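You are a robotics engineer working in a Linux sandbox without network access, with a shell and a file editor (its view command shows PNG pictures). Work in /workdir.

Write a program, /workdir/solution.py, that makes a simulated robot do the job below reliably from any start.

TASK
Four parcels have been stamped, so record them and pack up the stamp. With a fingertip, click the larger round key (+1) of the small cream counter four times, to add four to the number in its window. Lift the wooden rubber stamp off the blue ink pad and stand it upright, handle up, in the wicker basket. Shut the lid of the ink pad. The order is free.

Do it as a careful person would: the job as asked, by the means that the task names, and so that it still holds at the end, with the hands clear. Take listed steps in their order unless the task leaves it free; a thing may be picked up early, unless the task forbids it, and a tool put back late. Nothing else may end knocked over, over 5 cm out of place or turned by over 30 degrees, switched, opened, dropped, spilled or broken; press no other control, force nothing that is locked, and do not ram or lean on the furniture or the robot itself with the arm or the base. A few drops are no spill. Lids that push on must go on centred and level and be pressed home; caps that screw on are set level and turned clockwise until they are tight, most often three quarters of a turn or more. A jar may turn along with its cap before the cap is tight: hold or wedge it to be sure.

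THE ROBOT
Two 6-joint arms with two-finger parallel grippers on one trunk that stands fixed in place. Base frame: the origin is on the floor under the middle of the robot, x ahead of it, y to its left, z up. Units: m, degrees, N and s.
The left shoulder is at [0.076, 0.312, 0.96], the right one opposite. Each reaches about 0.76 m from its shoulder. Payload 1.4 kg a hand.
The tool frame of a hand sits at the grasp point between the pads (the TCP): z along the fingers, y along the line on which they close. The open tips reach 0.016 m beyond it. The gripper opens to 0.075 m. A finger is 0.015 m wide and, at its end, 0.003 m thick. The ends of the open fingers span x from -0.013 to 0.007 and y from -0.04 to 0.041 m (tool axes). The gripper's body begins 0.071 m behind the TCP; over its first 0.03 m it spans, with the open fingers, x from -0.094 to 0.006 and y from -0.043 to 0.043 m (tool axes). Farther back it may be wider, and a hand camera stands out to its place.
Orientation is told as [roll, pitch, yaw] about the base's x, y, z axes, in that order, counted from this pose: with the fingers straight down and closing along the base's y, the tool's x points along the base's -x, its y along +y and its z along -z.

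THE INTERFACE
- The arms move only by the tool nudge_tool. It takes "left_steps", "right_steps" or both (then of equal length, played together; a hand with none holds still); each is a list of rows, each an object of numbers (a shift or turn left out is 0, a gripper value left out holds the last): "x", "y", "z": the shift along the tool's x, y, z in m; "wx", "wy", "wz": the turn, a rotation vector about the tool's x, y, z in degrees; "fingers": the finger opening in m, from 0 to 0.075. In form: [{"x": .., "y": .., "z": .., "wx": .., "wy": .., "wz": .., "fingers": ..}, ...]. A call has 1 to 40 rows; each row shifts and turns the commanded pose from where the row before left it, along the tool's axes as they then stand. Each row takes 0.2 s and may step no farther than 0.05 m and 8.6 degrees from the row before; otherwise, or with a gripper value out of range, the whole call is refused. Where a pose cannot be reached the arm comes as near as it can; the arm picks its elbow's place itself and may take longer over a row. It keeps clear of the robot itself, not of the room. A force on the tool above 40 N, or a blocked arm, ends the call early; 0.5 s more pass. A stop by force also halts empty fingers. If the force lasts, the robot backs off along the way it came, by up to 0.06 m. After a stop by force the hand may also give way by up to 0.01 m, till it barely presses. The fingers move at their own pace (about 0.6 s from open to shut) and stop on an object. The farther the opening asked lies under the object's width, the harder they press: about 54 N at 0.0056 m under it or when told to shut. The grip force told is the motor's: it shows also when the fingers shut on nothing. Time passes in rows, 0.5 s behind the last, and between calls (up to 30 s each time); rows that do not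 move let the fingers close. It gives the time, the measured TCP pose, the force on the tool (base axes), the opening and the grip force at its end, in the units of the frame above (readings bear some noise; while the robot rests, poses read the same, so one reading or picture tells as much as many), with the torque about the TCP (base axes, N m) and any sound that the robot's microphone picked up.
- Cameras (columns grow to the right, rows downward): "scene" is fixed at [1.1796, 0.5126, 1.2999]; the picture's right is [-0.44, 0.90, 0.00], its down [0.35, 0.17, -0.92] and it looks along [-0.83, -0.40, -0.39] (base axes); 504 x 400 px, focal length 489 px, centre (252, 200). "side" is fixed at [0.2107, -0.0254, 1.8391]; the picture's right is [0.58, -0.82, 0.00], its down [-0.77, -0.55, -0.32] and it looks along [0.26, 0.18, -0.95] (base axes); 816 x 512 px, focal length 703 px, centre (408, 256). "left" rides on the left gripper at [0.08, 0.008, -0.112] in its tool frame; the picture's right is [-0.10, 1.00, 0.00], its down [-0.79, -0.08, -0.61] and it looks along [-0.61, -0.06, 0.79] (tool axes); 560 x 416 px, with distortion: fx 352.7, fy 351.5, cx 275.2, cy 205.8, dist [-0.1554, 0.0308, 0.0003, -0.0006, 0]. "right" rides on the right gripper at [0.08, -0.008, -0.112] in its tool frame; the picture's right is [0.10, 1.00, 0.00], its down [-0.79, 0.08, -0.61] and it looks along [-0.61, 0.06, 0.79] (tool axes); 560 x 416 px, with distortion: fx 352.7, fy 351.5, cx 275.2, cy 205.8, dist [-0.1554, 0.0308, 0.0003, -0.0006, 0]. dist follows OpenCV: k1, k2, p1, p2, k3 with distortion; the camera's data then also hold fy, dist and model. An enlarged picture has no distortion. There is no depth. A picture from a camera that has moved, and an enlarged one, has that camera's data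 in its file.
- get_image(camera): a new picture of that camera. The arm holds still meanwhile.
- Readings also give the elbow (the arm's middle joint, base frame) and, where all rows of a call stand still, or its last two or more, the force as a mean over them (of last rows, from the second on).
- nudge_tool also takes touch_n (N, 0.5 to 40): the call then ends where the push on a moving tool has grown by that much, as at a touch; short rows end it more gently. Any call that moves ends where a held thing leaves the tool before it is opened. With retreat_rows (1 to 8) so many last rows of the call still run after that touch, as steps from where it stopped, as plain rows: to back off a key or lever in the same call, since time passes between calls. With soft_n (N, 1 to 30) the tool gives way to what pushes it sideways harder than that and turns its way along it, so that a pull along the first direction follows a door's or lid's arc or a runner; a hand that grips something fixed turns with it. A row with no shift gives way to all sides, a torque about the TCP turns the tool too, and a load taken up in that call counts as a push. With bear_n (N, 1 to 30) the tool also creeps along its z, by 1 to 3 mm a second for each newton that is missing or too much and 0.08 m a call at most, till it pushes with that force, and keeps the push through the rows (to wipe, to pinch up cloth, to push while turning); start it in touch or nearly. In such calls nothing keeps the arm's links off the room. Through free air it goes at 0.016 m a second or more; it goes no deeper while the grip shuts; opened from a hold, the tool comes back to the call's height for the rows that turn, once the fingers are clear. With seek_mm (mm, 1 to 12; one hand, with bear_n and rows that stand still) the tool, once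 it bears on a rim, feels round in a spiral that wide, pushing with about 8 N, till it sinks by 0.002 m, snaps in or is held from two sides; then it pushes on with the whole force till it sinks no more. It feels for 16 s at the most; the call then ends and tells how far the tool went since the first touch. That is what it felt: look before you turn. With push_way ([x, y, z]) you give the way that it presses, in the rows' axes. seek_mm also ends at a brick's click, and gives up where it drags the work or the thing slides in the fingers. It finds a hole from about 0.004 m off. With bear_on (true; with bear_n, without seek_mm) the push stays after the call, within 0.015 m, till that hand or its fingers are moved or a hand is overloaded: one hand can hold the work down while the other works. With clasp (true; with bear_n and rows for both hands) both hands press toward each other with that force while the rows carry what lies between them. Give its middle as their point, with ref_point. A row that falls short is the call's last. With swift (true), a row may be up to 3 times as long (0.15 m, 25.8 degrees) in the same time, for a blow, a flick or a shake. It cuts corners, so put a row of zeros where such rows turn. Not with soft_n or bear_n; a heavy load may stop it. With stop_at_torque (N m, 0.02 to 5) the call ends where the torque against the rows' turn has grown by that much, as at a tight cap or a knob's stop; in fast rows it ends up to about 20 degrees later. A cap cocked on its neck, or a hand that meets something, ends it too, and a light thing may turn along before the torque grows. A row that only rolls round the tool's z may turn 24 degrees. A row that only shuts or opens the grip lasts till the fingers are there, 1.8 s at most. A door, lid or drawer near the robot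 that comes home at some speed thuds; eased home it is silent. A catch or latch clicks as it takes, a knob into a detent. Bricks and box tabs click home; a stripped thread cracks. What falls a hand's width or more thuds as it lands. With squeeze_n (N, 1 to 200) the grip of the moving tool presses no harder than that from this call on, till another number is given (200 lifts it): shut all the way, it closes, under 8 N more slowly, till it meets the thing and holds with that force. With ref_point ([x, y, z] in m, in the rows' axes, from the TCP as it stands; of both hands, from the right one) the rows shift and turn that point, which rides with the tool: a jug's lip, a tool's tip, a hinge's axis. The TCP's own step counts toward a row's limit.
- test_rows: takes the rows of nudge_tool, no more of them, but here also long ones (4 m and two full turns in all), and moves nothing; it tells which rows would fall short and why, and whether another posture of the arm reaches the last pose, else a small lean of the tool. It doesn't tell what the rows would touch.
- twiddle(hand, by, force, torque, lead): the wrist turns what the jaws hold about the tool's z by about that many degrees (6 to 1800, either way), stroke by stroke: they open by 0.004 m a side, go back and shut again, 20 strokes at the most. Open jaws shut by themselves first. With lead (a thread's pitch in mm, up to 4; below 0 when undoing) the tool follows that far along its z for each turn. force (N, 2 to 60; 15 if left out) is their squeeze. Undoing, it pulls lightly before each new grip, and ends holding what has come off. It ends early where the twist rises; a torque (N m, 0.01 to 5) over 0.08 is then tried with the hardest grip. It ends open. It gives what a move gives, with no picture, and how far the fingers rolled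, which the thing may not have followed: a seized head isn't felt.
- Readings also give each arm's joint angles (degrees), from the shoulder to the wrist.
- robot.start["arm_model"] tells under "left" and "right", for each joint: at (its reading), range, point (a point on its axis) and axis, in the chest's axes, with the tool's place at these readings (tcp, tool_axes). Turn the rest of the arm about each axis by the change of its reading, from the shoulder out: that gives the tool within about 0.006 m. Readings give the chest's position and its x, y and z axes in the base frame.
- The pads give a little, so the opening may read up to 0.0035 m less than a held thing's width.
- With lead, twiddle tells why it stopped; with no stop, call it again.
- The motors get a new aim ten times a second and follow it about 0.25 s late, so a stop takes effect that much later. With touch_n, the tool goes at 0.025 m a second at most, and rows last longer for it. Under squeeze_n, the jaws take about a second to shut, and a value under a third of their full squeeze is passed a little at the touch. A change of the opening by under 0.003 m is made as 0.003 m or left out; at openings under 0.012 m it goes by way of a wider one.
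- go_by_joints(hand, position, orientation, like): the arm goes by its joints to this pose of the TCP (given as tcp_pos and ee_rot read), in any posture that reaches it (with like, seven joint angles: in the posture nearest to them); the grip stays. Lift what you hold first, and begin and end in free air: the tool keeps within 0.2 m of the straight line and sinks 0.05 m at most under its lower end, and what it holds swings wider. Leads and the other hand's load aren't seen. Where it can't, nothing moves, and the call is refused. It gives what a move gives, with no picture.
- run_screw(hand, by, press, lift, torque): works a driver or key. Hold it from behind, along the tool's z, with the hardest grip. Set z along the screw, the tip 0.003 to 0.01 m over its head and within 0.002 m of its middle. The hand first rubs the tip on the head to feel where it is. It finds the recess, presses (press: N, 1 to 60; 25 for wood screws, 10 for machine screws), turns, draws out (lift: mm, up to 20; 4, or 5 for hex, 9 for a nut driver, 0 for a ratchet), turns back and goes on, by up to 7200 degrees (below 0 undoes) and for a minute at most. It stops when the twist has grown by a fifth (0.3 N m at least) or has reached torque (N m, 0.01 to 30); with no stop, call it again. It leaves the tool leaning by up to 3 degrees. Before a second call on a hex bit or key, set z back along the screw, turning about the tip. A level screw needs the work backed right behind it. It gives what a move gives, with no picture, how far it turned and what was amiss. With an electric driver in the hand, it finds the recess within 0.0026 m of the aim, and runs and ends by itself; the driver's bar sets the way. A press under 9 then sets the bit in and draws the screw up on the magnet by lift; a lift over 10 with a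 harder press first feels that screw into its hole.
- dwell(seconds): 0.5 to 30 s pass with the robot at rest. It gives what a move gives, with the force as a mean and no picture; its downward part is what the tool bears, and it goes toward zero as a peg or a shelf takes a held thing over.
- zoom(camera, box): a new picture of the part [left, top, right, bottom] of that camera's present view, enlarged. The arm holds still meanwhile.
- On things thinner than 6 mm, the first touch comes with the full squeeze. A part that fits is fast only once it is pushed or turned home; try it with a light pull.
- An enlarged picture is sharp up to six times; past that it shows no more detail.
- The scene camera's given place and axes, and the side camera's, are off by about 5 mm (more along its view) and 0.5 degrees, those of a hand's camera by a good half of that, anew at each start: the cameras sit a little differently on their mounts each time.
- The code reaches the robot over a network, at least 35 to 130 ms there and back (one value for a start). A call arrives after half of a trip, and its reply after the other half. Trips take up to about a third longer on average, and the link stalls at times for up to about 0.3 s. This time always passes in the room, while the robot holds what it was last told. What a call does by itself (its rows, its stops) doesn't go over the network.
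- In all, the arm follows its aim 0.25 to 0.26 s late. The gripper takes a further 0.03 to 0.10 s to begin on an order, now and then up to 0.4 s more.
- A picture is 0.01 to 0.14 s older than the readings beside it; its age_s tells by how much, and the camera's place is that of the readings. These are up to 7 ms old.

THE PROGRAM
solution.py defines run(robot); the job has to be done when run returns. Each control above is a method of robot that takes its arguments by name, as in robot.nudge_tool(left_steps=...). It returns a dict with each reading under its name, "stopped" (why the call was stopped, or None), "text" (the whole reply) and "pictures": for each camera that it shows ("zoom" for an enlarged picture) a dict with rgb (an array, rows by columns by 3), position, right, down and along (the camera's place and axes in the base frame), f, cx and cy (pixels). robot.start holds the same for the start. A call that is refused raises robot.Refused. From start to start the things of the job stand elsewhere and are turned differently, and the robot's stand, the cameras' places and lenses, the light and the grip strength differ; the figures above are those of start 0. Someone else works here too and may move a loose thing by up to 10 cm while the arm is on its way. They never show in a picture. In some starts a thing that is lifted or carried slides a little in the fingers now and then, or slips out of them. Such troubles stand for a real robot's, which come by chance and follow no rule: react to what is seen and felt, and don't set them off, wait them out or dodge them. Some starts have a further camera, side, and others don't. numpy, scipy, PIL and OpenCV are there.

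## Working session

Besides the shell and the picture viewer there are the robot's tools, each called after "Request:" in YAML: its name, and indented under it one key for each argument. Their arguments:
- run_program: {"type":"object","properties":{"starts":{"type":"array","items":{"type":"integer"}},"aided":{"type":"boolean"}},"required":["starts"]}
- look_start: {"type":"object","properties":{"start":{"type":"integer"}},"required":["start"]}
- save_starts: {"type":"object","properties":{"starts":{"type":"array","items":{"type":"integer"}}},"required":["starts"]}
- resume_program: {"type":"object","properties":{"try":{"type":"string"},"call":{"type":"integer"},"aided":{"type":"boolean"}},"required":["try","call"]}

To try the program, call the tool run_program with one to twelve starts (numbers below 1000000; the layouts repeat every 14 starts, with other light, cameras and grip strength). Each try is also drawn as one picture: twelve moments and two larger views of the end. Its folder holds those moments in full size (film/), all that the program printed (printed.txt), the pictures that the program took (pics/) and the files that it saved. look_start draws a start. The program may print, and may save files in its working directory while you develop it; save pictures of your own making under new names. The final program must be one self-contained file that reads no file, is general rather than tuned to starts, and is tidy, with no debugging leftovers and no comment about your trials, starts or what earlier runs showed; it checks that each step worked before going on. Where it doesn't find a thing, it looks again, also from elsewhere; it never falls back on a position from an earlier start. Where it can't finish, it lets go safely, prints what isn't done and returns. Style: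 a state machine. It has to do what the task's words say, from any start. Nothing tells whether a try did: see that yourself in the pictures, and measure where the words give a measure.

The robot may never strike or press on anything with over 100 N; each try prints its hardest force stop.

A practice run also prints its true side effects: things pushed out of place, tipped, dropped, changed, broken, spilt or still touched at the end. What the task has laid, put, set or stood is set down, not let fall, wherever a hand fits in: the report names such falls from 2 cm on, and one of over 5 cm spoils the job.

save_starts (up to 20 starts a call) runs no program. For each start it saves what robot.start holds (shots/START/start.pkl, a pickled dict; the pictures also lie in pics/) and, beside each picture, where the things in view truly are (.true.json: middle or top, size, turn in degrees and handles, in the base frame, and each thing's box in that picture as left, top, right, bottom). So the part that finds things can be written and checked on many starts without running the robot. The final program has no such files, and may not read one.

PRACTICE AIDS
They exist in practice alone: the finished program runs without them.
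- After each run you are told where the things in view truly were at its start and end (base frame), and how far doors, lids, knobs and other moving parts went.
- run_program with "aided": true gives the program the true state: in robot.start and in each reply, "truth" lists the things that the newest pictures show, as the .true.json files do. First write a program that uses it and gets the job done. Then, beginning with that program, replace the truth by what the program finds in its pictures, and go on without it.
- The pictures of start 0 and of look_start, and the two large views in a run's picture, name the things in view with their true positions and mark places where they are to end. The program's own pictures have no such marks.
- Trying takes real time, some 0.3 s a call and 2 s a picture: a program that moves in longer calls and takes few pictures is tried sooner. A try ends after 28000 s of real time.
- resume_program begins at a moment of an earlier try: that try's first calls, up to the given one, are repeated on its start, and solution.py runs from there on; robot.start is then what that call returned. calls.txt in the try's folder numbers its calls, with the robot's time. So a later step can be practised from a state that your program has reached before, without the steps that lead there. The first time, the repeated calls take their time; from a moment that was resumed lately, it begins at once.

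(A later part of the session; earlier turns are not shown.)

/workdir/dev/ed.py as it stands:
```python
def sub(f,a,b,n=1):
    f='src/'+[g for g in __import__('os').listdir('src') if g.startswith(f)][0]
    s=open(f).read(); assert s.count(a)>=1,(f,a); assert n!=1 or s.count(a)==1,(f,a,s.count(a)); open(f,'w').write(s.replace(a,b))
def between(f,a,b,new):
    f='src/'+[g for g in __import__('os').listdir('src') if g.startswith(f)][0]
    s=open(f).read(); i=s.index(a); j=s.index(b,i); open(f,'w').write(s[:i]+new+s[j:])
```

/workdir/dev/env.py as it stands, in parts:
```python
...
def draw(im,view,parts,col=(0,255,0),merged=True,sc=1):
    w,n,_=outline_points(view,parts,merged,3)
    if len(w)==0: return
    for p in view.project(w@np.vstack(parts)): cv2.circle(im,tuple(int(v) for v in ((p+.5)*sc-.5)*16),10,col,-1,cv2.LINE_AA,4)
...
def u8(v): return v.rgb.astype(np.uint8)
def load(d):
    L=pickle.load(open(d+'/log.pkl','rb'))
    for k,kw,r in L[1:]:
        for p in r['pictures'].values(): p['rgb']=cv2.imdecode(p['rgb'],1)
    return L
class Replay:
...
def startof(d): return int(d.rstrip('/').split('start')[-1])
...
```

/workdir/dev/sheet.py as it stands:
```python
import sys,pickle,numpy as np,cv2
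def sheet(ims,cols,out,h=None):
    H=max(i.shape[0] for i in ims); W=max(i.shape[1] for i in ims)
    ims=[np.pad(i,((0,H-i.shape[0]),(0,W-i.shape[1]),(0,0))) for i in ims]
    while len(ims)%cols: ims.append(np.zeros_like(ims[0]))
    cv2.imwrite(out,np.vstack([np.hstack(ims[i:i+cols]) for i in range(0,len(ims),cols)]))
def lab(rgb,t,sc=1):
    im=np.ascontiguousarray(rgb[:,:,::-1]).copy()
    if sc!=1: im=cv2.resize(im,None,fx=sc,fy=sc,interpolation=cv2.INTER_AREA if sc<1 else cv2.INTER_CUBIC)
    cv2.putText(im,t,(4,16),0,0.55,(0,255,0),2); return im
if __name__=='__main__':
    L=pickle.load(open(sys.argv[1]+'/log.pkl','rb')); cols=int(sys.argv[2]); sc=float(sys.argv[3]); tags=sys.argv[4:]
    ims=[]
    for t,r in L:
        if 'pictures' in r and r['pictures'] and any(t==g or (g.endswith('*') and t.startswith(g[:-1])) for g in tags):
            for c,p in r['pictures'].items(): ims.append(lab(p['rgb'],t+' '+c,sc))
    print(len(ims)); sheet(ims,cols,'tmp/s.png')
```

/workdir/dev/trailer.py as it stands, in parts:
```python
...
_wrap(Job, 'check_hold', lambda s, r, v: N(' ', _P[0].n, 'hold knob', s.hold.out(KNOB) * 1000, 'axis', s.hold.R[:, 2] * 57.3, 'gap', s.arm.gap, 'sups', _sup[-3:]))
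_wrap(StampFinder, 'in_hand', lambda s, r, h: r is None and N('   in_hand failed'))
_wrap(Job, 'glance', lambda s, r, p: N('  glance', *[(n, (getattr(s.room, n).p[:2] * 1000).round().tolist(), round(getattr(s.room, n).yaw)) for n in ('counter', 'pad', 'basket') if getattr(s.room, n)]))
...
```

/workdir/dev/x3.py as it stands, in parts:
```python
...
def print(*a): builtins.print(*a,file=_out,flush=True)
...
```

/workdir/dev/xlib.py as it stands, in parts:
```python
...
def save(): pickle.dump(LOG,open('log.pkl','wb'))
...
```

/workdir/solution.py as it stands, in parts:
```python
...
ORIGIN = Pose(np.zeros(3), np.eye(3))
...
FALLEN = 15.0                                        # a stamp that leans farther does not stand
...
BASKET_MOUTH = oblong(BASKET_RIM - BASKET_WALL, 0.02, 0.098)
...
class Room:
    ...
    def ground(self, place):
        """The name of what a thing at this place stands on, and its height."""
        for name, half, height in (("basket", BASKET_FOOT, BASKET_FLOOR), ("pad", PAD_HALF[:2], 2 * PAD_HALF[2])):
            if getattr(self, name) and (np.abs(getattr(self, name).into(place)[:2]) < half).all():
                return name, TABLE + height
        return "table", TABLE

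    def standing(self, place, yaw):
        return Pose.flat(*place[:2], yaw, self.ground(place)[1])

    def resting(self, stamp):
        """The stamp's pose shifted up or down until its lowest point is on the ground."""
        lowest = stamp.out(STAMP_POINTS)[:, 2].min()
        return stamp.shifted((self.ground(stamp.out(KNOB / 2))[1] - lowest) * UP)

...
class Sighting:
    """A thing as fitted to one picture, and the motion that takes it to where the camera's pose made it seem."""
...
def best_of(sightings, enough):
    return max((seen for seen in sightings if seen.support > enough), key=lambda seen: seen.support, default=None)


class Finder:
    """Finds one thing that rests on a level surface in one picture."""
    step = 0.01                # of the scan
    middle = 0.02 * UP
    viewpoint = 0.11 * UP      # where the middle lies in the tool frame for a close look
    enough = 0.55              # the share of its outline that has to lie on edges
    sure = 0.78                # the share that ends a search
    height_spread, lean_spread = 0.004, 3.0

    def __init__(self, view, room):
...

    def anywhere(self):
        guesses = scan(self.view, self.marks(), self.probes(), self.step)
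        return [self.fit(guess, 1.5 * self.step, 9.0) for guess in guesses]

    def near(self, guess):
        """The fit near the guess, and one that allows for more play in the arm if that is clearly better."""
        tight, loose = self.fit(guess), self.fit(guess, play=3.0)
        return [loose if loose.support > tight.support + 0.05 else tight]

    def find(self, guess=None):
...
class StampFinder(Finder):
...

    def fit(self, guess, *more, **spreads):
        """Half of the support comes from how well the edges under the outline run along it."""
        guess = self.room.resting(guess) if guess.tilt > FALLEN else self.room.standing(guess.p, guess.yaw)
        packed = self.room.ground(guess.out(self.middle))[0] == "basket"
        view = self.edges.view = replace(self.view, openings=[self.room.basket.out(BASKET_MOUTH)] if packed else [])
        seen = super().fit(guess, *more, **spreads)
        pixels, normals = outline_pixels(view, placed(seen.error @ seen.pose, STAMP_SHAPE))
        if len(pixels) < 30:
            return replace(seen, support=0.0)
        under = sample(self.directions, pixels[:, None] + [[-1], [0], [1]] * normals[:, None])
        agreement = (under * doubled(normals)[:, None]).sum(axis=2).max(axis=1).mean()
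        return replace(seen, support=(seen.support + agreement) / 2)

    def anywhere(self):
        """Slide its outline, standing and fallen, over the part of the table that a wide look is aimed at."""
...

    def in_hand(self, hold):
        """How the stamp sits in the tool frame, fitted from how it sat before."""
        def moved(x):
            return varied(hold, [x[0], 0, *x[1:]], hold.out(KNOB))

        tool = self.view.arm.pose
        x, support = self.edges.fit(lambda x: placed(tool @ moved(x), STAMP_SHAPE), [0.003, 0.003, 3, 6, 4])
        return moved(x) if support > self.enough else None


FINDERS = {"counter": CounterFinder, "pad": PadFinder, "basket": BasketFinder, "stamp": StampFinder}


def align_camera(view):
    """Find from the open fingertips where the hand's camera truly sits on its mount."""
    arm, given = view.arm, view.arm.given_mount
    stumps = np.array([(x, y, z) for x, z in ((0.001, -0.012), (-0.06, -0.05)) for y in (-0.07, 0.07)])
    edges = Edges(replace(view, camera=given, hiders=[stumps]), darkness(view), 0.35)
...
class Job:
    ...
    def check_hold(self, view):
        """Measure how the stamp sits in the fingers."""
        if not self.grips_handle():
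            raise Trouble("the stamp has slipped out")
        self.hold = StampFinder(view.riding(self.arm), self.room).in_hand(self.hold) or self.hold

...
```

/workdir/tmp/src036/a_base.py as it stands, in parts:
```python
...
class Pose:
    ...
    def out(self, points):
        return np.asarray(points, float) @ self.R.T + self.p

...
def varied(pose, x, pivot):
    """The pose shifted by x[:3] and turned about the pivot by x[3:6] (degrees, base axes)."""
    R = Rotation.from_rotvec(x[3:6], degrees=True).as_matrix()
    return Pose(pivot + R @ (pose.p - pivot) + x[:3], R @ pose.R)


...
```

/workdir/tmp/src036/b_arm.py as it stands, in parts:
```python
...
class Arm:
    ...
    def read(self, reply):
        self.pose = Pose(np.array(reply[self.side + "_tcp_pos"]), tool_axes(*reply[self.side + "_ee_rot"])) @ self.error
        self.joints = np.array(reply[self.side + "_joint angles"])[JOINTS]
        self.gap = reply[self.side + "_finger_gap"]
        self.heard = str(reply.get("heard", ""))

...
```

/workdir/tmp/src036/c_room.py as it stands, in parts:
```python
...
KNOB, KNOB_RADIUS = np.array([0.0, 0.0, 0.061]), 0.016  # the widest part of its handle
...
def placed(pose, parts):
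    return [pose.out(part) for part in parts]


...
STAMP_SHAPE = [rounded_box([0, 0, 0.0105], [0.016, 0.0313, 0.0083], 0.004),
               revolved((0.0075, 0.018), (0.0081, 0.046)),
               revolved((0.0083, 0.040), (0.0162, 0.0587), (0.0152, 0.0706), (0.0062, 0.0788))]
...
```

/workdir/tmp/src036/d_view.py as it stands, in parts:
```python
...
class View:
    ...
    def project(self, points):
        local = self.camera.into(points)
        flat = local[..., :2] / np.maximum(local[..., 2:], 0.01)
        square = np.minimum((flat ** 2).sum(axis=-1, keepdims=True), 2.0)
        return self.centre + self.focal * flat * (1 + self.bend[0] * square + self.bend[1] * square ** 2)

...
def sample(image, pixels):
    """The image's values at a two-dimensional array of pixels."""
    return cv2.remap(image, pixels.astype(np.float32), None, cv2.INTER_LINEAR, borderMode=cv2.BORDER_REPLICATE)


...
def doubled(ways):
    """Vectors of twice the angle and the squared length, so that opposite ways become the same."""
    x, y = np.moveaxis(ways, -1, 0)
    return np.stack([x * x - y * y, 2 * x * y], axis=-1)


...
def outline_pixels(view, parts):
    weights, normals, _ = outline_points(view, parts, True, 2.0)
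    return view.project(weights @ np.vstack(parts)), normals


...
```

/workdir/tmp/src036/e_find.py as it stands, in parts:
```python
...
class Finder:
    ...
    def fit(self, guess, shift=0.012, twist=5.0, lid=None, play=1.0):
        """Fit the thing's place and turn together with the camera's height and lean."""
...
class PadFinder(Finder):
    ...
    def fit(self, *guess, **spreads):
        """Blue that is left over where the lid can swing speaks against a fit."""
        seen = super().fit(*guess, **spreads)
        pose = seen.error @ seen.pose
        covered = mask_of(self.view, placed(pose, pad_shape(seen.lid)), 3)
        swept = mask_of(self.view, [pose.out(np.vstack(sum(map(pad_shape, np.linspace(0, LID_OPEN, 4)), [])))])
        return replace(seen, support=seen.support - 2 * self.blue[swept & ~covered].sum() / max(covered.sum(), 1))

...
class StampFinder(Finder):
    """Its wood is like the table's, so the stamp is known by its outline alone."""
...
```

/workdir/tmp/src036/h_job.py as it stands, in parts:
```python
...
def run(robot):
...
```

View /workdir/tmp/s.png

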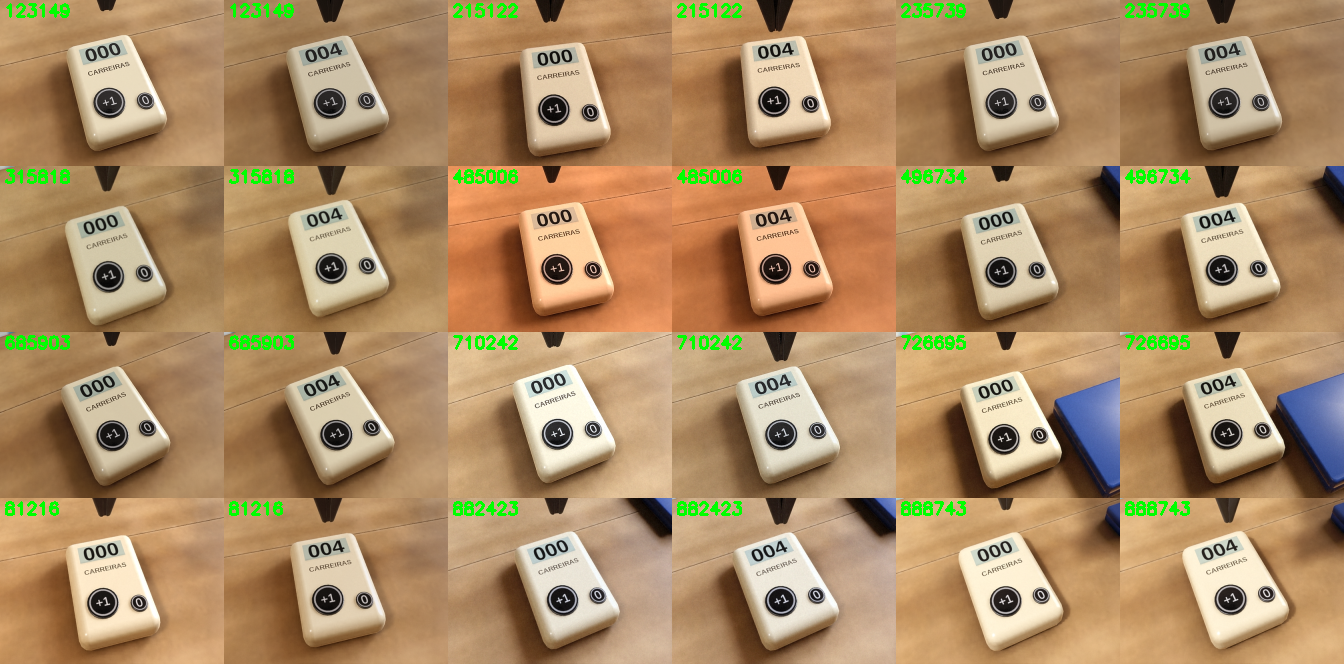

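```bash
cd /workdir; export OMP_NUM_THREADS=1 OPENBLAS_NUM_THREADS=1; grep -n "enough" tmp/src029/e_find.py; cat > dev/h1.py <<'E'
exec(open('dev/env.py').read())
import copy
def one(d):
    L=load(d); rb=Replay(L); out=[]
    orig=StampFinder.in_hand
    def ih(s,hold):
        def moved(x): return varied(hold,[x[0],0,*x[1:]],hold.out(KNOB))
        tool=s.view.arm.pose
        x,sup=s.edges.fit(lambda x: placed(tool@moved(x),STAMP_SHAPE),[.003,.003,3,6,4])
        px,nm=outline_pixels(s.view,placed(tool@moved(x),STAMP_SHAPE))
        un=sample(s.directions,px[:,None]+[[-1],[0],[1]]*nm[:,None]); ag=(un*doubled(nm)[:,None]).sum(axis=2).max(axis=1).mean()
        im=u8(s.view).copy(); draw(im,s.view,placed(tool@moved(x),STAMP_SHAPE))
        c=s.view.project(tool.out(hold.out(KNOB/2))).astype(int); im=cv2.getRectSubPix(im,(260,240),(float(c[0]),float(c[1])))
        out.append((d[14:],rb.n,round(sup,2),round(float(ag),2),len(px),(x*[1e3,1e3,1,1,1]).round(1).tolist(),im))
        if len(out)==2: raise SystemExit
        return orig(s,hold)
    StampFinder.in_hand=ih
    try: run(rb)
    except SystemExit: pass
    StampFinder.in_hand=orig
    return out
if __name__=='__main__':
    with Pool(2) as p: R=sum(p.map(one,sorted(glob.glob('runs/036_*'))),[])
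    for r in R: print(r[:-1])
    sheet([lab(r[-1],'%s %.2f %.2f'%(r[0],r[2],r[3]),1) for r in R],6,'tmp/s.png')
E
python3 dev/h1.py
```

```text
55:def best_of(sightings, enough):
56:    return max((seen for seen in sightings if seen.support > enough), key=lambda seen: seen.support, default=None)
64:    enough = 0.55              # the share of its outline that has to lie on edges
104:        return best_of(found, self.enough)
179:    enough, sure = 0.58, 0.85
203:    enough, sure = 0.62, 0.7
227:        return [self.fit(room.standing(seen.pose.p, seen.pose.yaw)) for seen in found if seen.support > self.enough]
236:        return moved(x) if support > self.enough else None
('123149', 32, np.float32(0.68), 0.76, 195, [1.0, 0.1, 0.2, -1.3, 0.4])
('123149', 34, np.float32(0.79), 0.79, 195, [-0.5, 0.9, -0.7, 0.8, 0.1])
('215122', 21, np.float32(0.81), 0.79, 235, [0.2, 1.5, -1.1, 1.8, -0.9])
('215122', 23, np.float32(0.81), 0.75, 231, [0.1, 0.2, 0.5, -1.1, 0.0])
('235739', 19, np.float32(0.67), 0.74, 194, [2.5, 3.7, 1.5, -4.3, 0.0])
('235739', 21, np.float32(0.74), 0.68, 193, [-0.1, 1.5, -0.4, 0.1, -0.9])
('315818', 19, np.float32(0.74), 0.82, 218, [-0.4, 0.5, -0.3, 0.5, -0.4])
('315818', 21, np.float32(0.72), 0.77, 216, [0.3, 0.0, 0.3, -0.5, 0.5])
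('485006', 29, np.float32(0.64), 0.76, 234, [1.3, 0.3, -1.7, -0.5, -1.0])
('485006', 31, np.float32(0.62), 0.72, 231, [0.5, 0.7, -0.0, -1.5, -0.4])
('496734', 35, np.float32(0.65), 0.85, 271, [1.6, 0.1, 3.0, 1.8, 1.6])
('496734', 37, np.float32(0.64), 0.73, 268, [0.0, -0.1, -0.4, -3.2, -2.0])
('685903', 19, np.float32(0.64), 0.77, 205, [0.6, -0.8, 1.9, -0.7, 0.9])
('685903', 21, np.float32(0.69), 0.79, 206, [0.1, -0.1, -0.1, -0.2, -0.4])
('710242', 19, np.float32(0.92), 0.86, 210, [0.2, 0.1, -0.1, -0.1, -0.4])
('710242', 21, np.float32(0.71), 0.76, 212, [-0.2, 0.5, 0.3, 0.2, 0.8])
('726695', 22, np.float32(0.47), 0.73, 264, [1.5, 4.3, -2.5, 0.5, 1.0])
('726695', 24, np.float32(0.61), 0.68, 264, [0.9, 3.2, -2.4, 0.7, 2.1])
('81216', 19, np.float32(0.7), 0.83, 214, [-0.8, 0.8, 0.6, 1.4, 0.4])
('81216', 21, np.float32(0.68), 0.76, 212, [0.0, -0.2, -0.3, -0.4, -0.2])
('882423', 27, np.float32(0.78), 0.86, 232, [-0.8, -0.8, -0.3, 0.2, -0.8])
('882423', 29, np.float32(0.66), 0.76, 230, [-0.1, -0.1, 0.7, -0.5, 0.6])
('888743', 19, np.float32(0.6), 0.78, 201, [-0.6, 0.7, -0.5, -0.6, -0.8])
('888743', 21, np.float32(0.67), 0.73, 199, [0.1, 0.2, -0.4, -1.1, -0.5])
```

View /workdir/tmp/s.png

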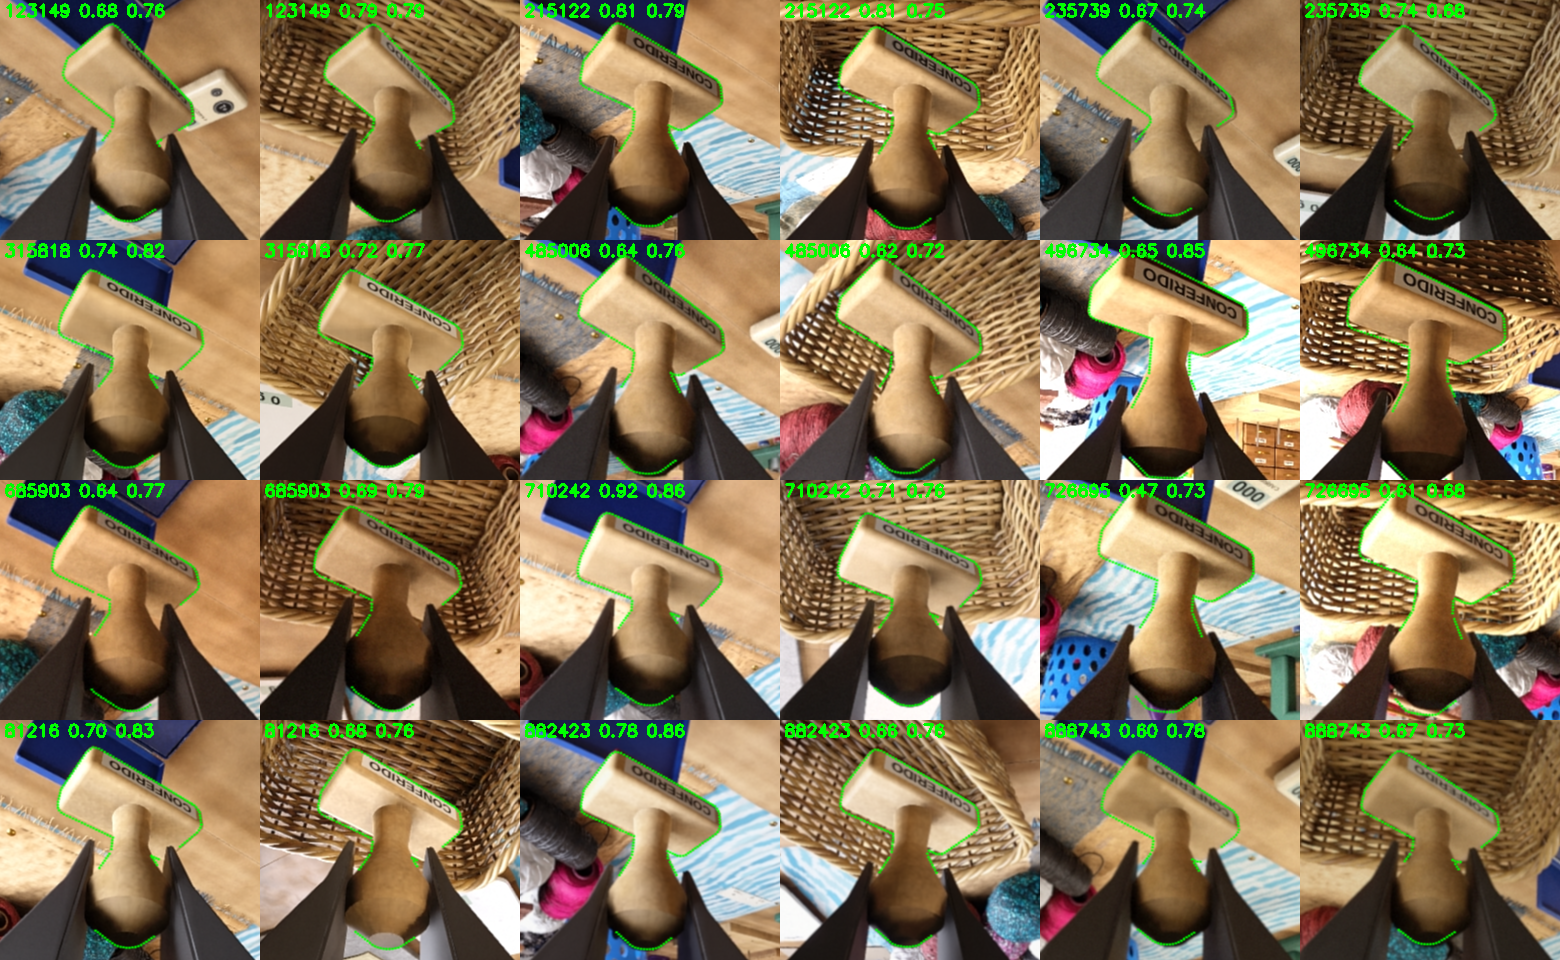

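```bash
cd /workdir; export OMP_NUM_THREADS=1 OPENBLAS_NUM_THREADS=1; cat > dev/h2.py <<'E'
exec(open('dev/env.py').read())
def one(d):
    L=load(d); rb=Replay(L); out=[]; n=[0]
    orig=StampFinder.in_hand; rng=np.random.default_rng(startof(d))
    def fit(s,hold,play):
        def moved(x): return varied(hold,[x[0],0,*x[1:]],hold.out(KNOB))
        tool=s.view.arm.pose
        x,sup=s.edges.fit(lambda x: placed(tool@moved(x),STAMP_SHAPE),play*np.array([.003,.003,3,6,4]))
        px,nm=outline_pixels(s.view,placed(tool@moved(x),STAMP_SHAPE))
        un=sample(s.directions,px[:,None]+[[-1],[0],[1]]*nm[:,None]); ag=(un*doubled(nm)[:,None]).sum(axis=2).max(axis=1).mean()
        return moved(x),(sup+ag)/2
    def ih(s,hold):
        ref,_=fit(s,hold,1)
        for size in (0,1,2,3):
            for _ in range(1 if size==0 else 2):
                h=varied(ref,size*np.array([.003,0,.003,1.5,7,1.5])*rng.choice([-1,1],6),ref.out(KNOB))
                row=[size]
                for play in (1,2.5):
                    f,sup=fit(s,h,play); row+=[sup,1000*np.linalg.norm(f.p-ref.p),np.degrees(np.arccos(min(1,f.R[:,2]@ref.R[:,2])))]
                out.append(row)
        n[0]+=1
        if n[0]==2: raise SystemExit
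        return orig(s,hold)
    StampFinder.in_hand=ih
    try: run(rb)
    except SystemExit: pass
    StampFinder.in_hand=orig
    return out
if __name__=='__main__':
    with Pool(2) as p: R=np.array(sum(p.map(one,sorted(glob.glob('runs/036_*'))),[]))
    np.save('tmp/h2.npy',R)
    for size in range(4):
        Q=R[R[:,0]==size]
        for nm,P in (('tight',Q[:,1:4]),('loose',Q[:,4:7]),('pick',np.where((Q[:,4]>Q[:,1]+.05)[:,None],Q[:,4:7],Q[:,1:4]))):
            good=(P[:,1]<7)&(P[:,2]<7)
            print(size,nm,'good %d/%d'%(good.sum(),len(P)),'sup good',np.percentile(P[good,0],[0,10,50]) if good.any() else '','bad sups',np.sort(P[~good,0])[-6:],'bad ang',P[~good][np.argsort(P[~good,0])][-6:,2])
E
python3 dev/h2.py
```

```text
0 tight good 24/24 sup good [0.61 0.67 0.72] bad sups [] bad ang []
0 loose good 23/24 sup good [0.66 0.69 0.73] bad sups [0.66] bad ang [7.47]
0 pick good 24/24 sup good [0.66 0.67 0.73] bad sups [] bad ang []
1 tight good 44/48 sup good [0.61 0.67 0.71] bad sups [0.61 0.63 0.63 0.65] bad ang [8.28 7.82 4.49 9.1 ]
1 loose good 43/48 sup good [0.66 0.68 0.72] bad sups [0.62 0.68 0.73 0.73 0.74] bad ang [11.    4.6   6.95  9.49  7.69]
1 pick good 45/48 sup good [0.65 0.68 0.72] bad sups [0.63 0.73 0.73] bad ang [4.49 6.95 9.49]
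2 tight good 10/48 sup good [0.49 0.6  0.66] bad sups [0.69 0.69 0.7  0.71 0.76 0.81] bad ang [ 2.47 10.61  7.18  4.01 10.92 10.08]
2 loose good 39/48 sup good [0.64 0.67 0.72] bad sups [0.63 0.73 0.75 0.75 0.76 0.8 ] bad ang [13.22  7.75  2.78  3.78  7.44 12.15]
2 pick good 35/48 sup good [0.64 0.66 0.73] bad sups [0.7  0.71 0.73 0.75 0.76 0.76] bad ang [ 7.18  4.01  7.75  3.78  7.44 10.92]
3 tight good 0/48 sup good  bad sups [0.66 0.66 0.68 0.68 0.68 0.69] bad ang [18.73  8.72 14.75 12.87 16.58  9.91]
3 loose good 23/48 sup good [0.62 0.63 0.72] bad sups [0.71 0.71 0.73 0.75 0.76 0.78] bad ang [ 0.82  9.82 13.46  3.98 16.9  17.4 ]
3 pick good 23/48 sup good [0.62 0.63 0.72] bad sups [0.71 0.71 0.73 0.75 0.76 0.78] bad ang [ 8.67  0.82 13.46  3.98 16.9  17.4 ]
```

```bash
cd /workdir; cat > tmp/e.py <<'E'
exec(open('dev/ed.py').read())
sub('e','''class Finder:
''','''def preferred(tight, loose):
    """Of two fits, the one that allows for more play counts only if it is clearly better."""
    return [loose if loose.support > tight.support + 0.05 else tight]


class Finder:
''')
sub('e','''        """The fit near the guess, and one that allows for more play in the arm if that is clearly better."""
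        tight, loose = self.fit(guess), self.fit(guess, play=3.0)
        return [loose if loose.support > tight.support + 0.05 else tight]
''','''        return preferred(self.fit(guess), self.fit(guess, play=3.0))
''')
between('e','''    def fit(self, guess, *more, **spreads):
        """Half of''','''    def anywhere(self):
        """Slide''','''    def weighed(self, parts, support):
        """The mean of an outline's support and of how well the edges under it run along it."""
        pixels, normals = outline_pixels(self.edges.view, parts)
        if len(pixels) < 30:
            return 0.0
        under = sample(self.directions, pixels[:, None] + [[-1], [0], [1]] * normals[:, None])
        return (support + (under * doubled(normals)[:, None]).sum(axis=2).max(axis=1).mean()) / 2

    def fit(self, guess, *more, **spreads):
        guess = self.room.resting(guess) if guess.tilt > FALLEN else self.room.standing(guess.p, guess.yaw)
        packed = self.room.ground(guess.out(self.middle))[0] == "basket"
        self.edges.view = replace(self.view, openings=[self.room.basket.out(BASKET_MOUTH)] if packed else [])
        seen = super().fit(guess, *more, **spreads)
        return replace(seen, support=self.weighed(placed(seen.error @ seen.pose, STAMP_SHAPE), seen.support))

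''')
between('e','''    def in_hand(self, hold):''','''FINDERS = {''','''    def in_hand(self, hold):
        """How the stamp sits in the tool frame, fitted from how it sat before."""
        def moved(x):
            return varied(hold, [x[0], 0, *x[1:]], hold.out(KNOB))

        def shape(x):
            return placed(self.view.arm.pose @ moved(x), STAMP_SHAPE)

        def fitted(play):
            x, support = self.edges.fit(shape, play * np.array([0.003, 0.003, 3, 6, 4]))
            return Sighting(moved(x), self.weighed(shape(x), support), ORIGIN, self.room.lid)

        seen = best_of(preferred(fitted(1.0), fitted(2.5)), self.enough)
        return seen.pose if seen else hold


''')
sub('h','.in_hand(self.hold) or self.hold','.in_hand(self.hold)')
E
python3 tmp/e.py; sed -i "s/lambda s, r, h: r is None and N('   in_hand failed')/lambda s, r, h: N('   in_hand failed') if r is h else N('   in_hand moved %.1f mm %.1f deg' % (1000 * np.linalg.norm(r.out(KNOB) - h.out(KNOB)), r.angle_to(h)))/" dev/trailer.py; cat src/*.py > solution.py; python3 dev/lint.py | grep -v "unused arg"; cat src/*.py dev/trailer.py dev/fall_mode.py > solution.py
```

```text
unused def run
1639 lines
```

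Request:
run_program:
  starts: [9,4,5,8,13,7]
  aided: true

```text
start 9: the program ran to its end; ended at 142 s after 79 calls; force stops 0; side effects: stamp tipped; stamp was dropped, not set down; rubber stamp was let fall 16 cm into its place; picture: runs/037_start9/film.png
truly, at the start (base frame, m): row key of the counter middle [0.492, 0.158, 0.8], slid to -0.0 (shut 0.0, open 0.002); rubber stamp middle [0.508, -0.02, 0.831], turned -90.0 degrees; work basket top [0.514, -0.266, 0.788], turned -61.0 degrees; lid of the ink pad middle [0.559, -0.02, 0.822], turned to 105.1 degrees (shut 0.0, open 180.0); work basket middle [0.514, -0.266, 0.83], turned -61.0 degrees; ink pad middle [0.508, -0.02, 0.786], turned -90.0 degrees; zero key of the counter middle [0.486, 0.134, 0.8], slid to -0.0 (shut 0.0, open 0.002); lever of the button press middle [0.693, 0.532, 1.087], turned to -0.0 degrees (shut 0.0, open 62.0)
truly, at the end (base frame, m): row key of the counter middle [0.492, 0.158, 0.8], slid to -0.0 (shut 0.0, open 0.002); rubber stamp middle [0.591, -0.091, 0.798], turned -95.0 degrees; work basket top [0.514, -0.266, 0.788], turned -61.0 degrees; lid of the ink pad middle [0.581, -0.019, 0.783], turned to 180.0 degrees (shut 0.0, open 180.0); work basket middle [0.514, -0.266, 0.83], turned -61.0 degrees; zero key of the counter middle [0.486, 0.134, 0.8], slid to -0.0 (shut 0.0, open 0.002); row counter middle [0.51, 0.15, 0.79], turned -90.0 degrees; lever of the button press middle [0.693, 0.532, 1.087], turned to -0.0 degrees (shut 0.0, open 62.0)
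truly, parts that move: row key of the counter slides from 0 (shut) to 2 (open) mm: -0 at the start, -0 to -0 on the way, -0 at the end; lid of the ink pad turns from 0 (shut) to 180 (open) degrees: 105.1 at the start, 105.1 to 180 on the way, 180 at the end; zero key of the counter slides from 0 (shut) to 2 (open) mm: -0 at the start, -0 to -0 on the way, -0 at the end; lever of the button press turns from 0 (shut) to 62 (open) degrees: -0 at the start, -0 to -0 on the way, -0 at the end
CARRY_STAMP: the right hand did not get there: slipped
GRIP_STAMP: there is no way for the hand to stand the fallen stamp up
GRIP_STAMP: there is no way for the hand to stand the fallen stamp up
GRIP_STAMP: there is no way for the hand to stand the fallen stamp up
GRIP_STAMP: there is no way for the hand to stand the fallen stamp up
GRIP_STAMP: there is no way for the hand to stand the fallen stamp up
Not done: the stamp does not stand in the basket; the lid of the ink pad is not shut; 0 instead of 4 have been added to the counter.

start 4: the program ran to its end; ended at 352 s after 182 calls; force stops 0; side effects: stamp tipped; ink pad was pushed out of place; picture: runs/037_start4/film.png
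truly, at the start (base frame, m): row key of the counter middle [0.492, 0.258, 0.8], slid to -0.0 (shut 0.0, open 0.002); rubber stamp middle [0.48, 0.029, 0.831], turned -90.0 degrees; work basket top [0.556, -0.191, 0.788], turned 2.0 degrees; lid of the ink pad middle [0.531, 0.029, 0.822], turned to 105.1 degrees (shut 0.0, open 180.0); ink pad middle [0.48, 0.029, 0.786], turned -90.0 degrees; work basket middle [0.556, -0.191, 0.83], turned 2.0 degrees; zero key of the counter middle [0.486, 0.234, 0.8], slid to -0.0 (shut 0.0, open 0.002); row counter middle [0.51, 0.25, 0.79], turned -90.0 degrees
truly, at the end (base frame, m): row key of the counter middle [0.492, 0.258, 0.8], slid to -0.0 (shut 0.0, open 0.002); rubber stamp middle [0.495, 0.034, 0.802], turned -10.0 degrees; work basket top [0.56, -0.234, 0.788], turned 11.0 degrees; lid of the ink pad middle [0.535, -0.018, 0.822], turned to 106.8 degrees (shut 0.0, open 180.0); row counter middle [0.51, 0.25, 0.79], turned -90.0 degrees; work basket middle [0.56, -0.234, 0.83], turned 11.0 degrees
truly, parts that move: row key of the counter slides from 0 (shut) to 2 (open) mm: -0 at the start, -0 to -0 on the way, -0 at the end; lid of the ink pad turns from 0 (shut) to 180 (open) degrees: 105.1 at the start, 105.1 to 106.8 on the way, 106.8 at the end; zero key of the counter slides from 0 (shut) to 2 (open) mm: -0 at the start, -0 to -0 on the way, -0 at the end; kitchen scale tare button slides from 0 (shut) to 2 (open) mm: -0 at the start, -0 to -0 on the way, -0 at the end
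CARRY_STAMP: the right hand did not get there: slipped
RIGHT_STAMP: the right hand meets nothing beneath it
GRIP_STAMP: a pose lies out of the right hand's reach
RIGHT_STAMP: there is no room to stand the stamp up
Not done: the stamp does not stand in the basket; the lid of the ink pad is not shut; 0 instead of 4 have been added to the counter.

start 5: the program ran to its end; ended at 291 s after 169 calls; force stops 0; side effects: none; picture: runs/037_start5/film.png
truly, at the start (base frame, m): row key of the counter middle [0.492, 0.208, 0.8], slid to -0.0 (shut 0.0, open 0.002); rubber stamp middle [0.449, 0.03, 0.831], turned -90.0 degrees; work basket top [0.431, -0.175, 0.788], turned 90.0 degrees; lid of the ink pad middle [0.5, 0.03, 0.822], turned to 105.1 degrees (shut 0.0, open 180.0); work basket middle [0.431, -0.175, 0.83], turned 90.0 degrees; ink pad middle [0.449, 0.03, 0.786], turned -90.0 degrees; zero key of the counter middle [0.486, 0.184, 0.8], slid to -0.0 (shut 0.0, open 0.002); row counter middle [0.51, 0.2, 0.79], turned -90.0 degrees
truly, at the end (base frame, m): row key of the counter middle [0.492, 0.208, 0.8], slid to -0.0 (shut 0.0, open 0.002); rubber stamp middle [0.447, 0.014, 0.831], turned 89.0 degrees; work basket top [0.464, -0.142, 0.788], turned 66.0 degrees; lid of the ink pad middle [0.5, 0.03, 0.822], turned to 105.1 degrees (shut 0.0, open 180.0); zero key of the counter middle [0.486, 0.184, 0.8], slid to -0.0 (shut 0.0, open 0.002); work basket middle [0.464, -0.142, 0.83], turned 66.0 degrees; row counter middle [0.51, 0.2, 0.79], turned -90.0 degrees
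truly, parts that move: row key of the counter slides from 0 (shut) to 2 (open) mm: -0 at the start, -0 to -0 on the way, -0 at the end; lid of the ink pad turns from 0 (shut) to 180 (open) degrees: 105.1 at the start, 105.1 to 105.1 on the way, 105.1 at the end; zero key of the counter slides from 0 (shut) to 2 (open) mm: -0 at the start, -0 to -0 on the way, -0 at the end
CARRY_STAMP: the right hand did not get there: slipped
GRIP_STAMP: there is no way for the hand to stand the fallen stamp up
GRIP_STAMP: the right hand did not get there: stopped in row 1 (right hand): the held thing left the tool; the commanded pose is now the measured one
GRIP_STAMP: the fingers have not shut on the stamp's knob
GRIP_STAMP: the stamp is not where it was
Not done: the stamp does not stand in the basket; the lid of the ink pad is not shut; 0 instead of 4 have been added to the counter.

start 8: the program ran to its end; ended at 429 s after 203 calls; force stops 0; side effects: stamp tipped; stamp was dropped, not set down; rubber stamp was let fall 16 cm into its place; picture: runs/037_start8/film.png
truly, at the start (base frame, m): row key of the counter middle [0.492, 0.208, 0.8], slid to -0.0 (shut 0.0, open 0.002); rubber stamp middle [0.48, -0.125, 0.831], turned -90.0 degrees; work basket top [0.513, -0.512, 0.788], turned 110.0 degrees; lid of the ink pad middle [0.531, -0.125, 0.822], turned to 105.1 degrees (shut 0.0, open 180.0); zero key of the counter middle [0.486, 0.184, 0.8], slid to -0.0 (shut 0.0, open 0.002); row counter middle [0.51, 0.2, 0.79], turned -90.0 degrees; ink pad middle [0.48, -0.125, 0.786], turned -90.0 degrees; work basket middle [0.513, -0.512, 0.83], turned 110.0 degrees
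truly, at the end (base frame, m): row key of the counter middle [0.492, 0.208, 0.8], slid to -0.0 (shut 0.0, open 0.002); rubber stamp middle [0.437, -0.323, 0.796], turned 112.0 degrees; work basket top [0.521, -0.527, 0.788], turned 109.0 degrees; lid of the ink pad middle [0.526, -0.13, 0.812], turned to 131.4 degrees (shut 0.0, open 180.0); work basket middle [0.521, -0.527, 0.83], turned 109.0 degrees; zero key of the counter middle [0.486, 0.184, 0.8], slid to -0.0 (shut 0.0, open 0.002); ink pad middle [0.463, -0.137, 0.786], turned -83.0 degrees; row counter middle [0.51, 0.2, 0.79], turned -90.0 degrees
truly, parts that move: row key of the counter slides from 0 (shut) to 2 (open) mm: -0 at the start, -0 to -0 on the way, -0 at the end; lid of the ink pad turns from 0 (shut) to 180 (open) degrees: 105.1 at the start, 105.1 to 131.4 on the way, 131.4 at the end; zero key of the counter slides from 0 (shut) to 2 (open) mm: -0 at the start, -0 to -0 on the way, -0 at the end; kitchen scale tare button slides from 0 (shut) to 2 (open) mm: -0 at the start, -0 to -0 on the way, -0 at the end
CARRY_STAMP: the right hand did not get there: slipped
GRIP_STAMP: the right hand did not get there: stopped in row 5 (right hand): the held thing left the tool; the commanded pose is now the measured one
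GRIP_STAMP: the right hand did not get there: stopped in row 10 (right hand): the held thing left the tool; the commanded pose is now the measured one
GRIP_STAMP: the stamp is not where it was
CARRY_STAMP: the right hand did not get there: slipped
GRIP_STAMP: the stamp is not where it was
Not done: the stamp does not stand in the basket; the lid of the ink pad is not shut; 0 instead of 4 have been added to the counter.

start 13: the program ran to its end; ended at 293 s after 161 calls; force stops 0; side effects: stamp tipped; picture: runs/037_start13/film.png
truly, at the start (base frame, m): row key of the counter middle [0.492, 0.158, 0.8], slid to -0.0 (shut 0.0, open 0.002); rubber stamp middle [0.429, -0.02, 0.831], turned -90.0 degrees; work basket top [0.547, -0.404, 0.788], turned -127.0 degrees; lid of the ink pad middle [0.48, -0.02, 0.822], turned to 105.1 degrees (shut 0.0, open 180.0); ink pad middle [0.429, -0.02, 0.786], turned -90.0 degrees; work basket middle [0.547, -0.404, 0.83], turned -127.0 degrees; lever of the button press middle [0.693, 0.532, 1.087], turned to -0.0 degrees (shut 0.0, open 62.0); zero key of the counter middle [0.486, 0.134, 0.8], slid to -0.0 (shut 0.0, open 0.002); row counter middle [0.51, 0.15, 0.79], turned -90.0 degrees
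truly, at the end (base frame, m): row key of the counter middle [0.492, 0.158, 0.8], slid to -0.0 (shut 0.0, open 0.002); rubber stamp middle [0.559, -0.349, 0.804], turned 170.0 degrees; work basket top [0.548, -0.403, 0.788], turned -127.0 degrees; lid of the ink pad middle [0.49, -0.019, 0.817], turned to 120.5 degrees (shut 0.0, open 180.0); work basket middle [0.548, -0.403, 0.83], turned -127.0 degrees; zero key of the counter middle [0.486, 0.134, 0.8], slid to -0.0 (shut 0.0, open 0.002); row counter middle [0.51, 0.15, 0.79], turned -90.0 degrees; lever of the button press middle [0.693, 0.532, 1.087], turned to -0.0 degrees (shut 0.0, open 62.0)
truly, parts that move: row key of the counter slides from 0 (shut) to 2 (open) mm: -0 at the start, -0 to -0 on the way, -0 at the end; lid of the ink pad turns from 0 (shut) to 180 (open) degrees: 105.1 at the start, 105.1 to 120.5 on the way, 120.5 at the end; lever of the button press turns from 0 (shut) to 62 (open) degrees: -0 at the start, -0 to -0 on the way, -0 at the end; zero key of the counter slides from 0 (shut) to 2 (open) mm: -0 at the start, -0 to -0 on the way, -0 at the end; kitchen scale tare button slides from 0 (shut) to 2 (open) mm: -0 at the start, -0 to -0 on the way, -0 at the end
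CARRY_STAMP: the right hand did not get there: slipped
CARRY_STAMP: the right hand did not get there: slipped
SET_STAMP: the right hand did not get there: stopped in row 7 (right hand): the held thing left the tool; the commanded pose is now the measured one
GRIP_STAMP: there is no way for the hand to stand the fallen stamp up
Not done: the stamp does not stand in the basket; the lid of the ink pad is not shut; 0 instead of 4 have been added to the counter.

start 7: the program ran to its end; ended at 194 s after 108 calls; force stops 0; side effects: stamp was dropped, not set down; rubber stamp was let fall 12 cm into its place; picture: runs/037_start7/film.png
truly, at the start (base frame, m): row key of the counter middle [0.442, 0.258, 0.8], slid to -0.0 (shut 0.0, open 0.002); rubber stamp middle [0.43, -0.016, 0.831], turned -90.0 degrees; work basket top [0.427, -0.334, 0.788], turned 94.0 degrees; lid of the ink pad middle [0.481, -0.016, 0.822], turned to 105.1 degrees (shut 0.0, open 180.0); work basket middle [0.427, -0.334, 0.83], turned 94.0 degrees; ink pad middle [0.43, -0.016, 0.786], turned -90.0 degrees; zero key of the counter middle [0.436, 0.234, 0.8], slid to -0.0 (shut 0.0, open 0.002); row counter middle [0.46, 0.25, 0.79], turned -90.0 degrees
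truly, at the end (base frame, m): row key of the counter middle [0.442, 0.258, 0.8], slid to -0.0 (shut 0.0, open 0.002); rubber stamp middle [0.433, -0.303, 0.827], turned 82.0 degrees; work basket top [0.434, -0.303, 0.788], turned 92.0 degrees; lid of the ink pad middle [0.482, -0.017, 0.822], turned to 105.3 degrees (shut 0.0, open 180.0); work basket middle [0.434, -0.303, 0.83], turned 92.0 degrees; zero key of the counter middle [0.436, 0.234, 0.8], slid to -0.0 (shut 0.0, open 0.002); row counter middle [0.46, 0.25, 0.79], turned -90.0 degrees
truly, parts that move: row key of the counter slides from 0 (shut) to 2 (open) mm: -0 at the start, -0 to -0 on the way, -0 at the end; lid of the ink pad turns from 0 (shut) to 180 (open) degrees: 105.1 at the start, 105.1 to 105.3 on the way, 105.3 at the end; zero key of the counter slides from 0 (shut) to 2 (open) mm: -0 at the start, -0 to -0 on the way, -0 at the end; kitchen scale tare button slides from 0 (shut) to 2 (open) mm: -0 at the start, -0 to -0 on the way, -0 at the end; lever of the button press turns from 0 (shut) to 62 (open) degrees: -0 at the start, -0 to -0 on the way, -0 at the end
CARRY_STAMP: the right hand did not get there: slipped
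CARRY_STAMP: the right hand did not get there: slipped
Not done: the lid of the ink pad is not shut; 0 instead of 4 have been added to the counter.
```

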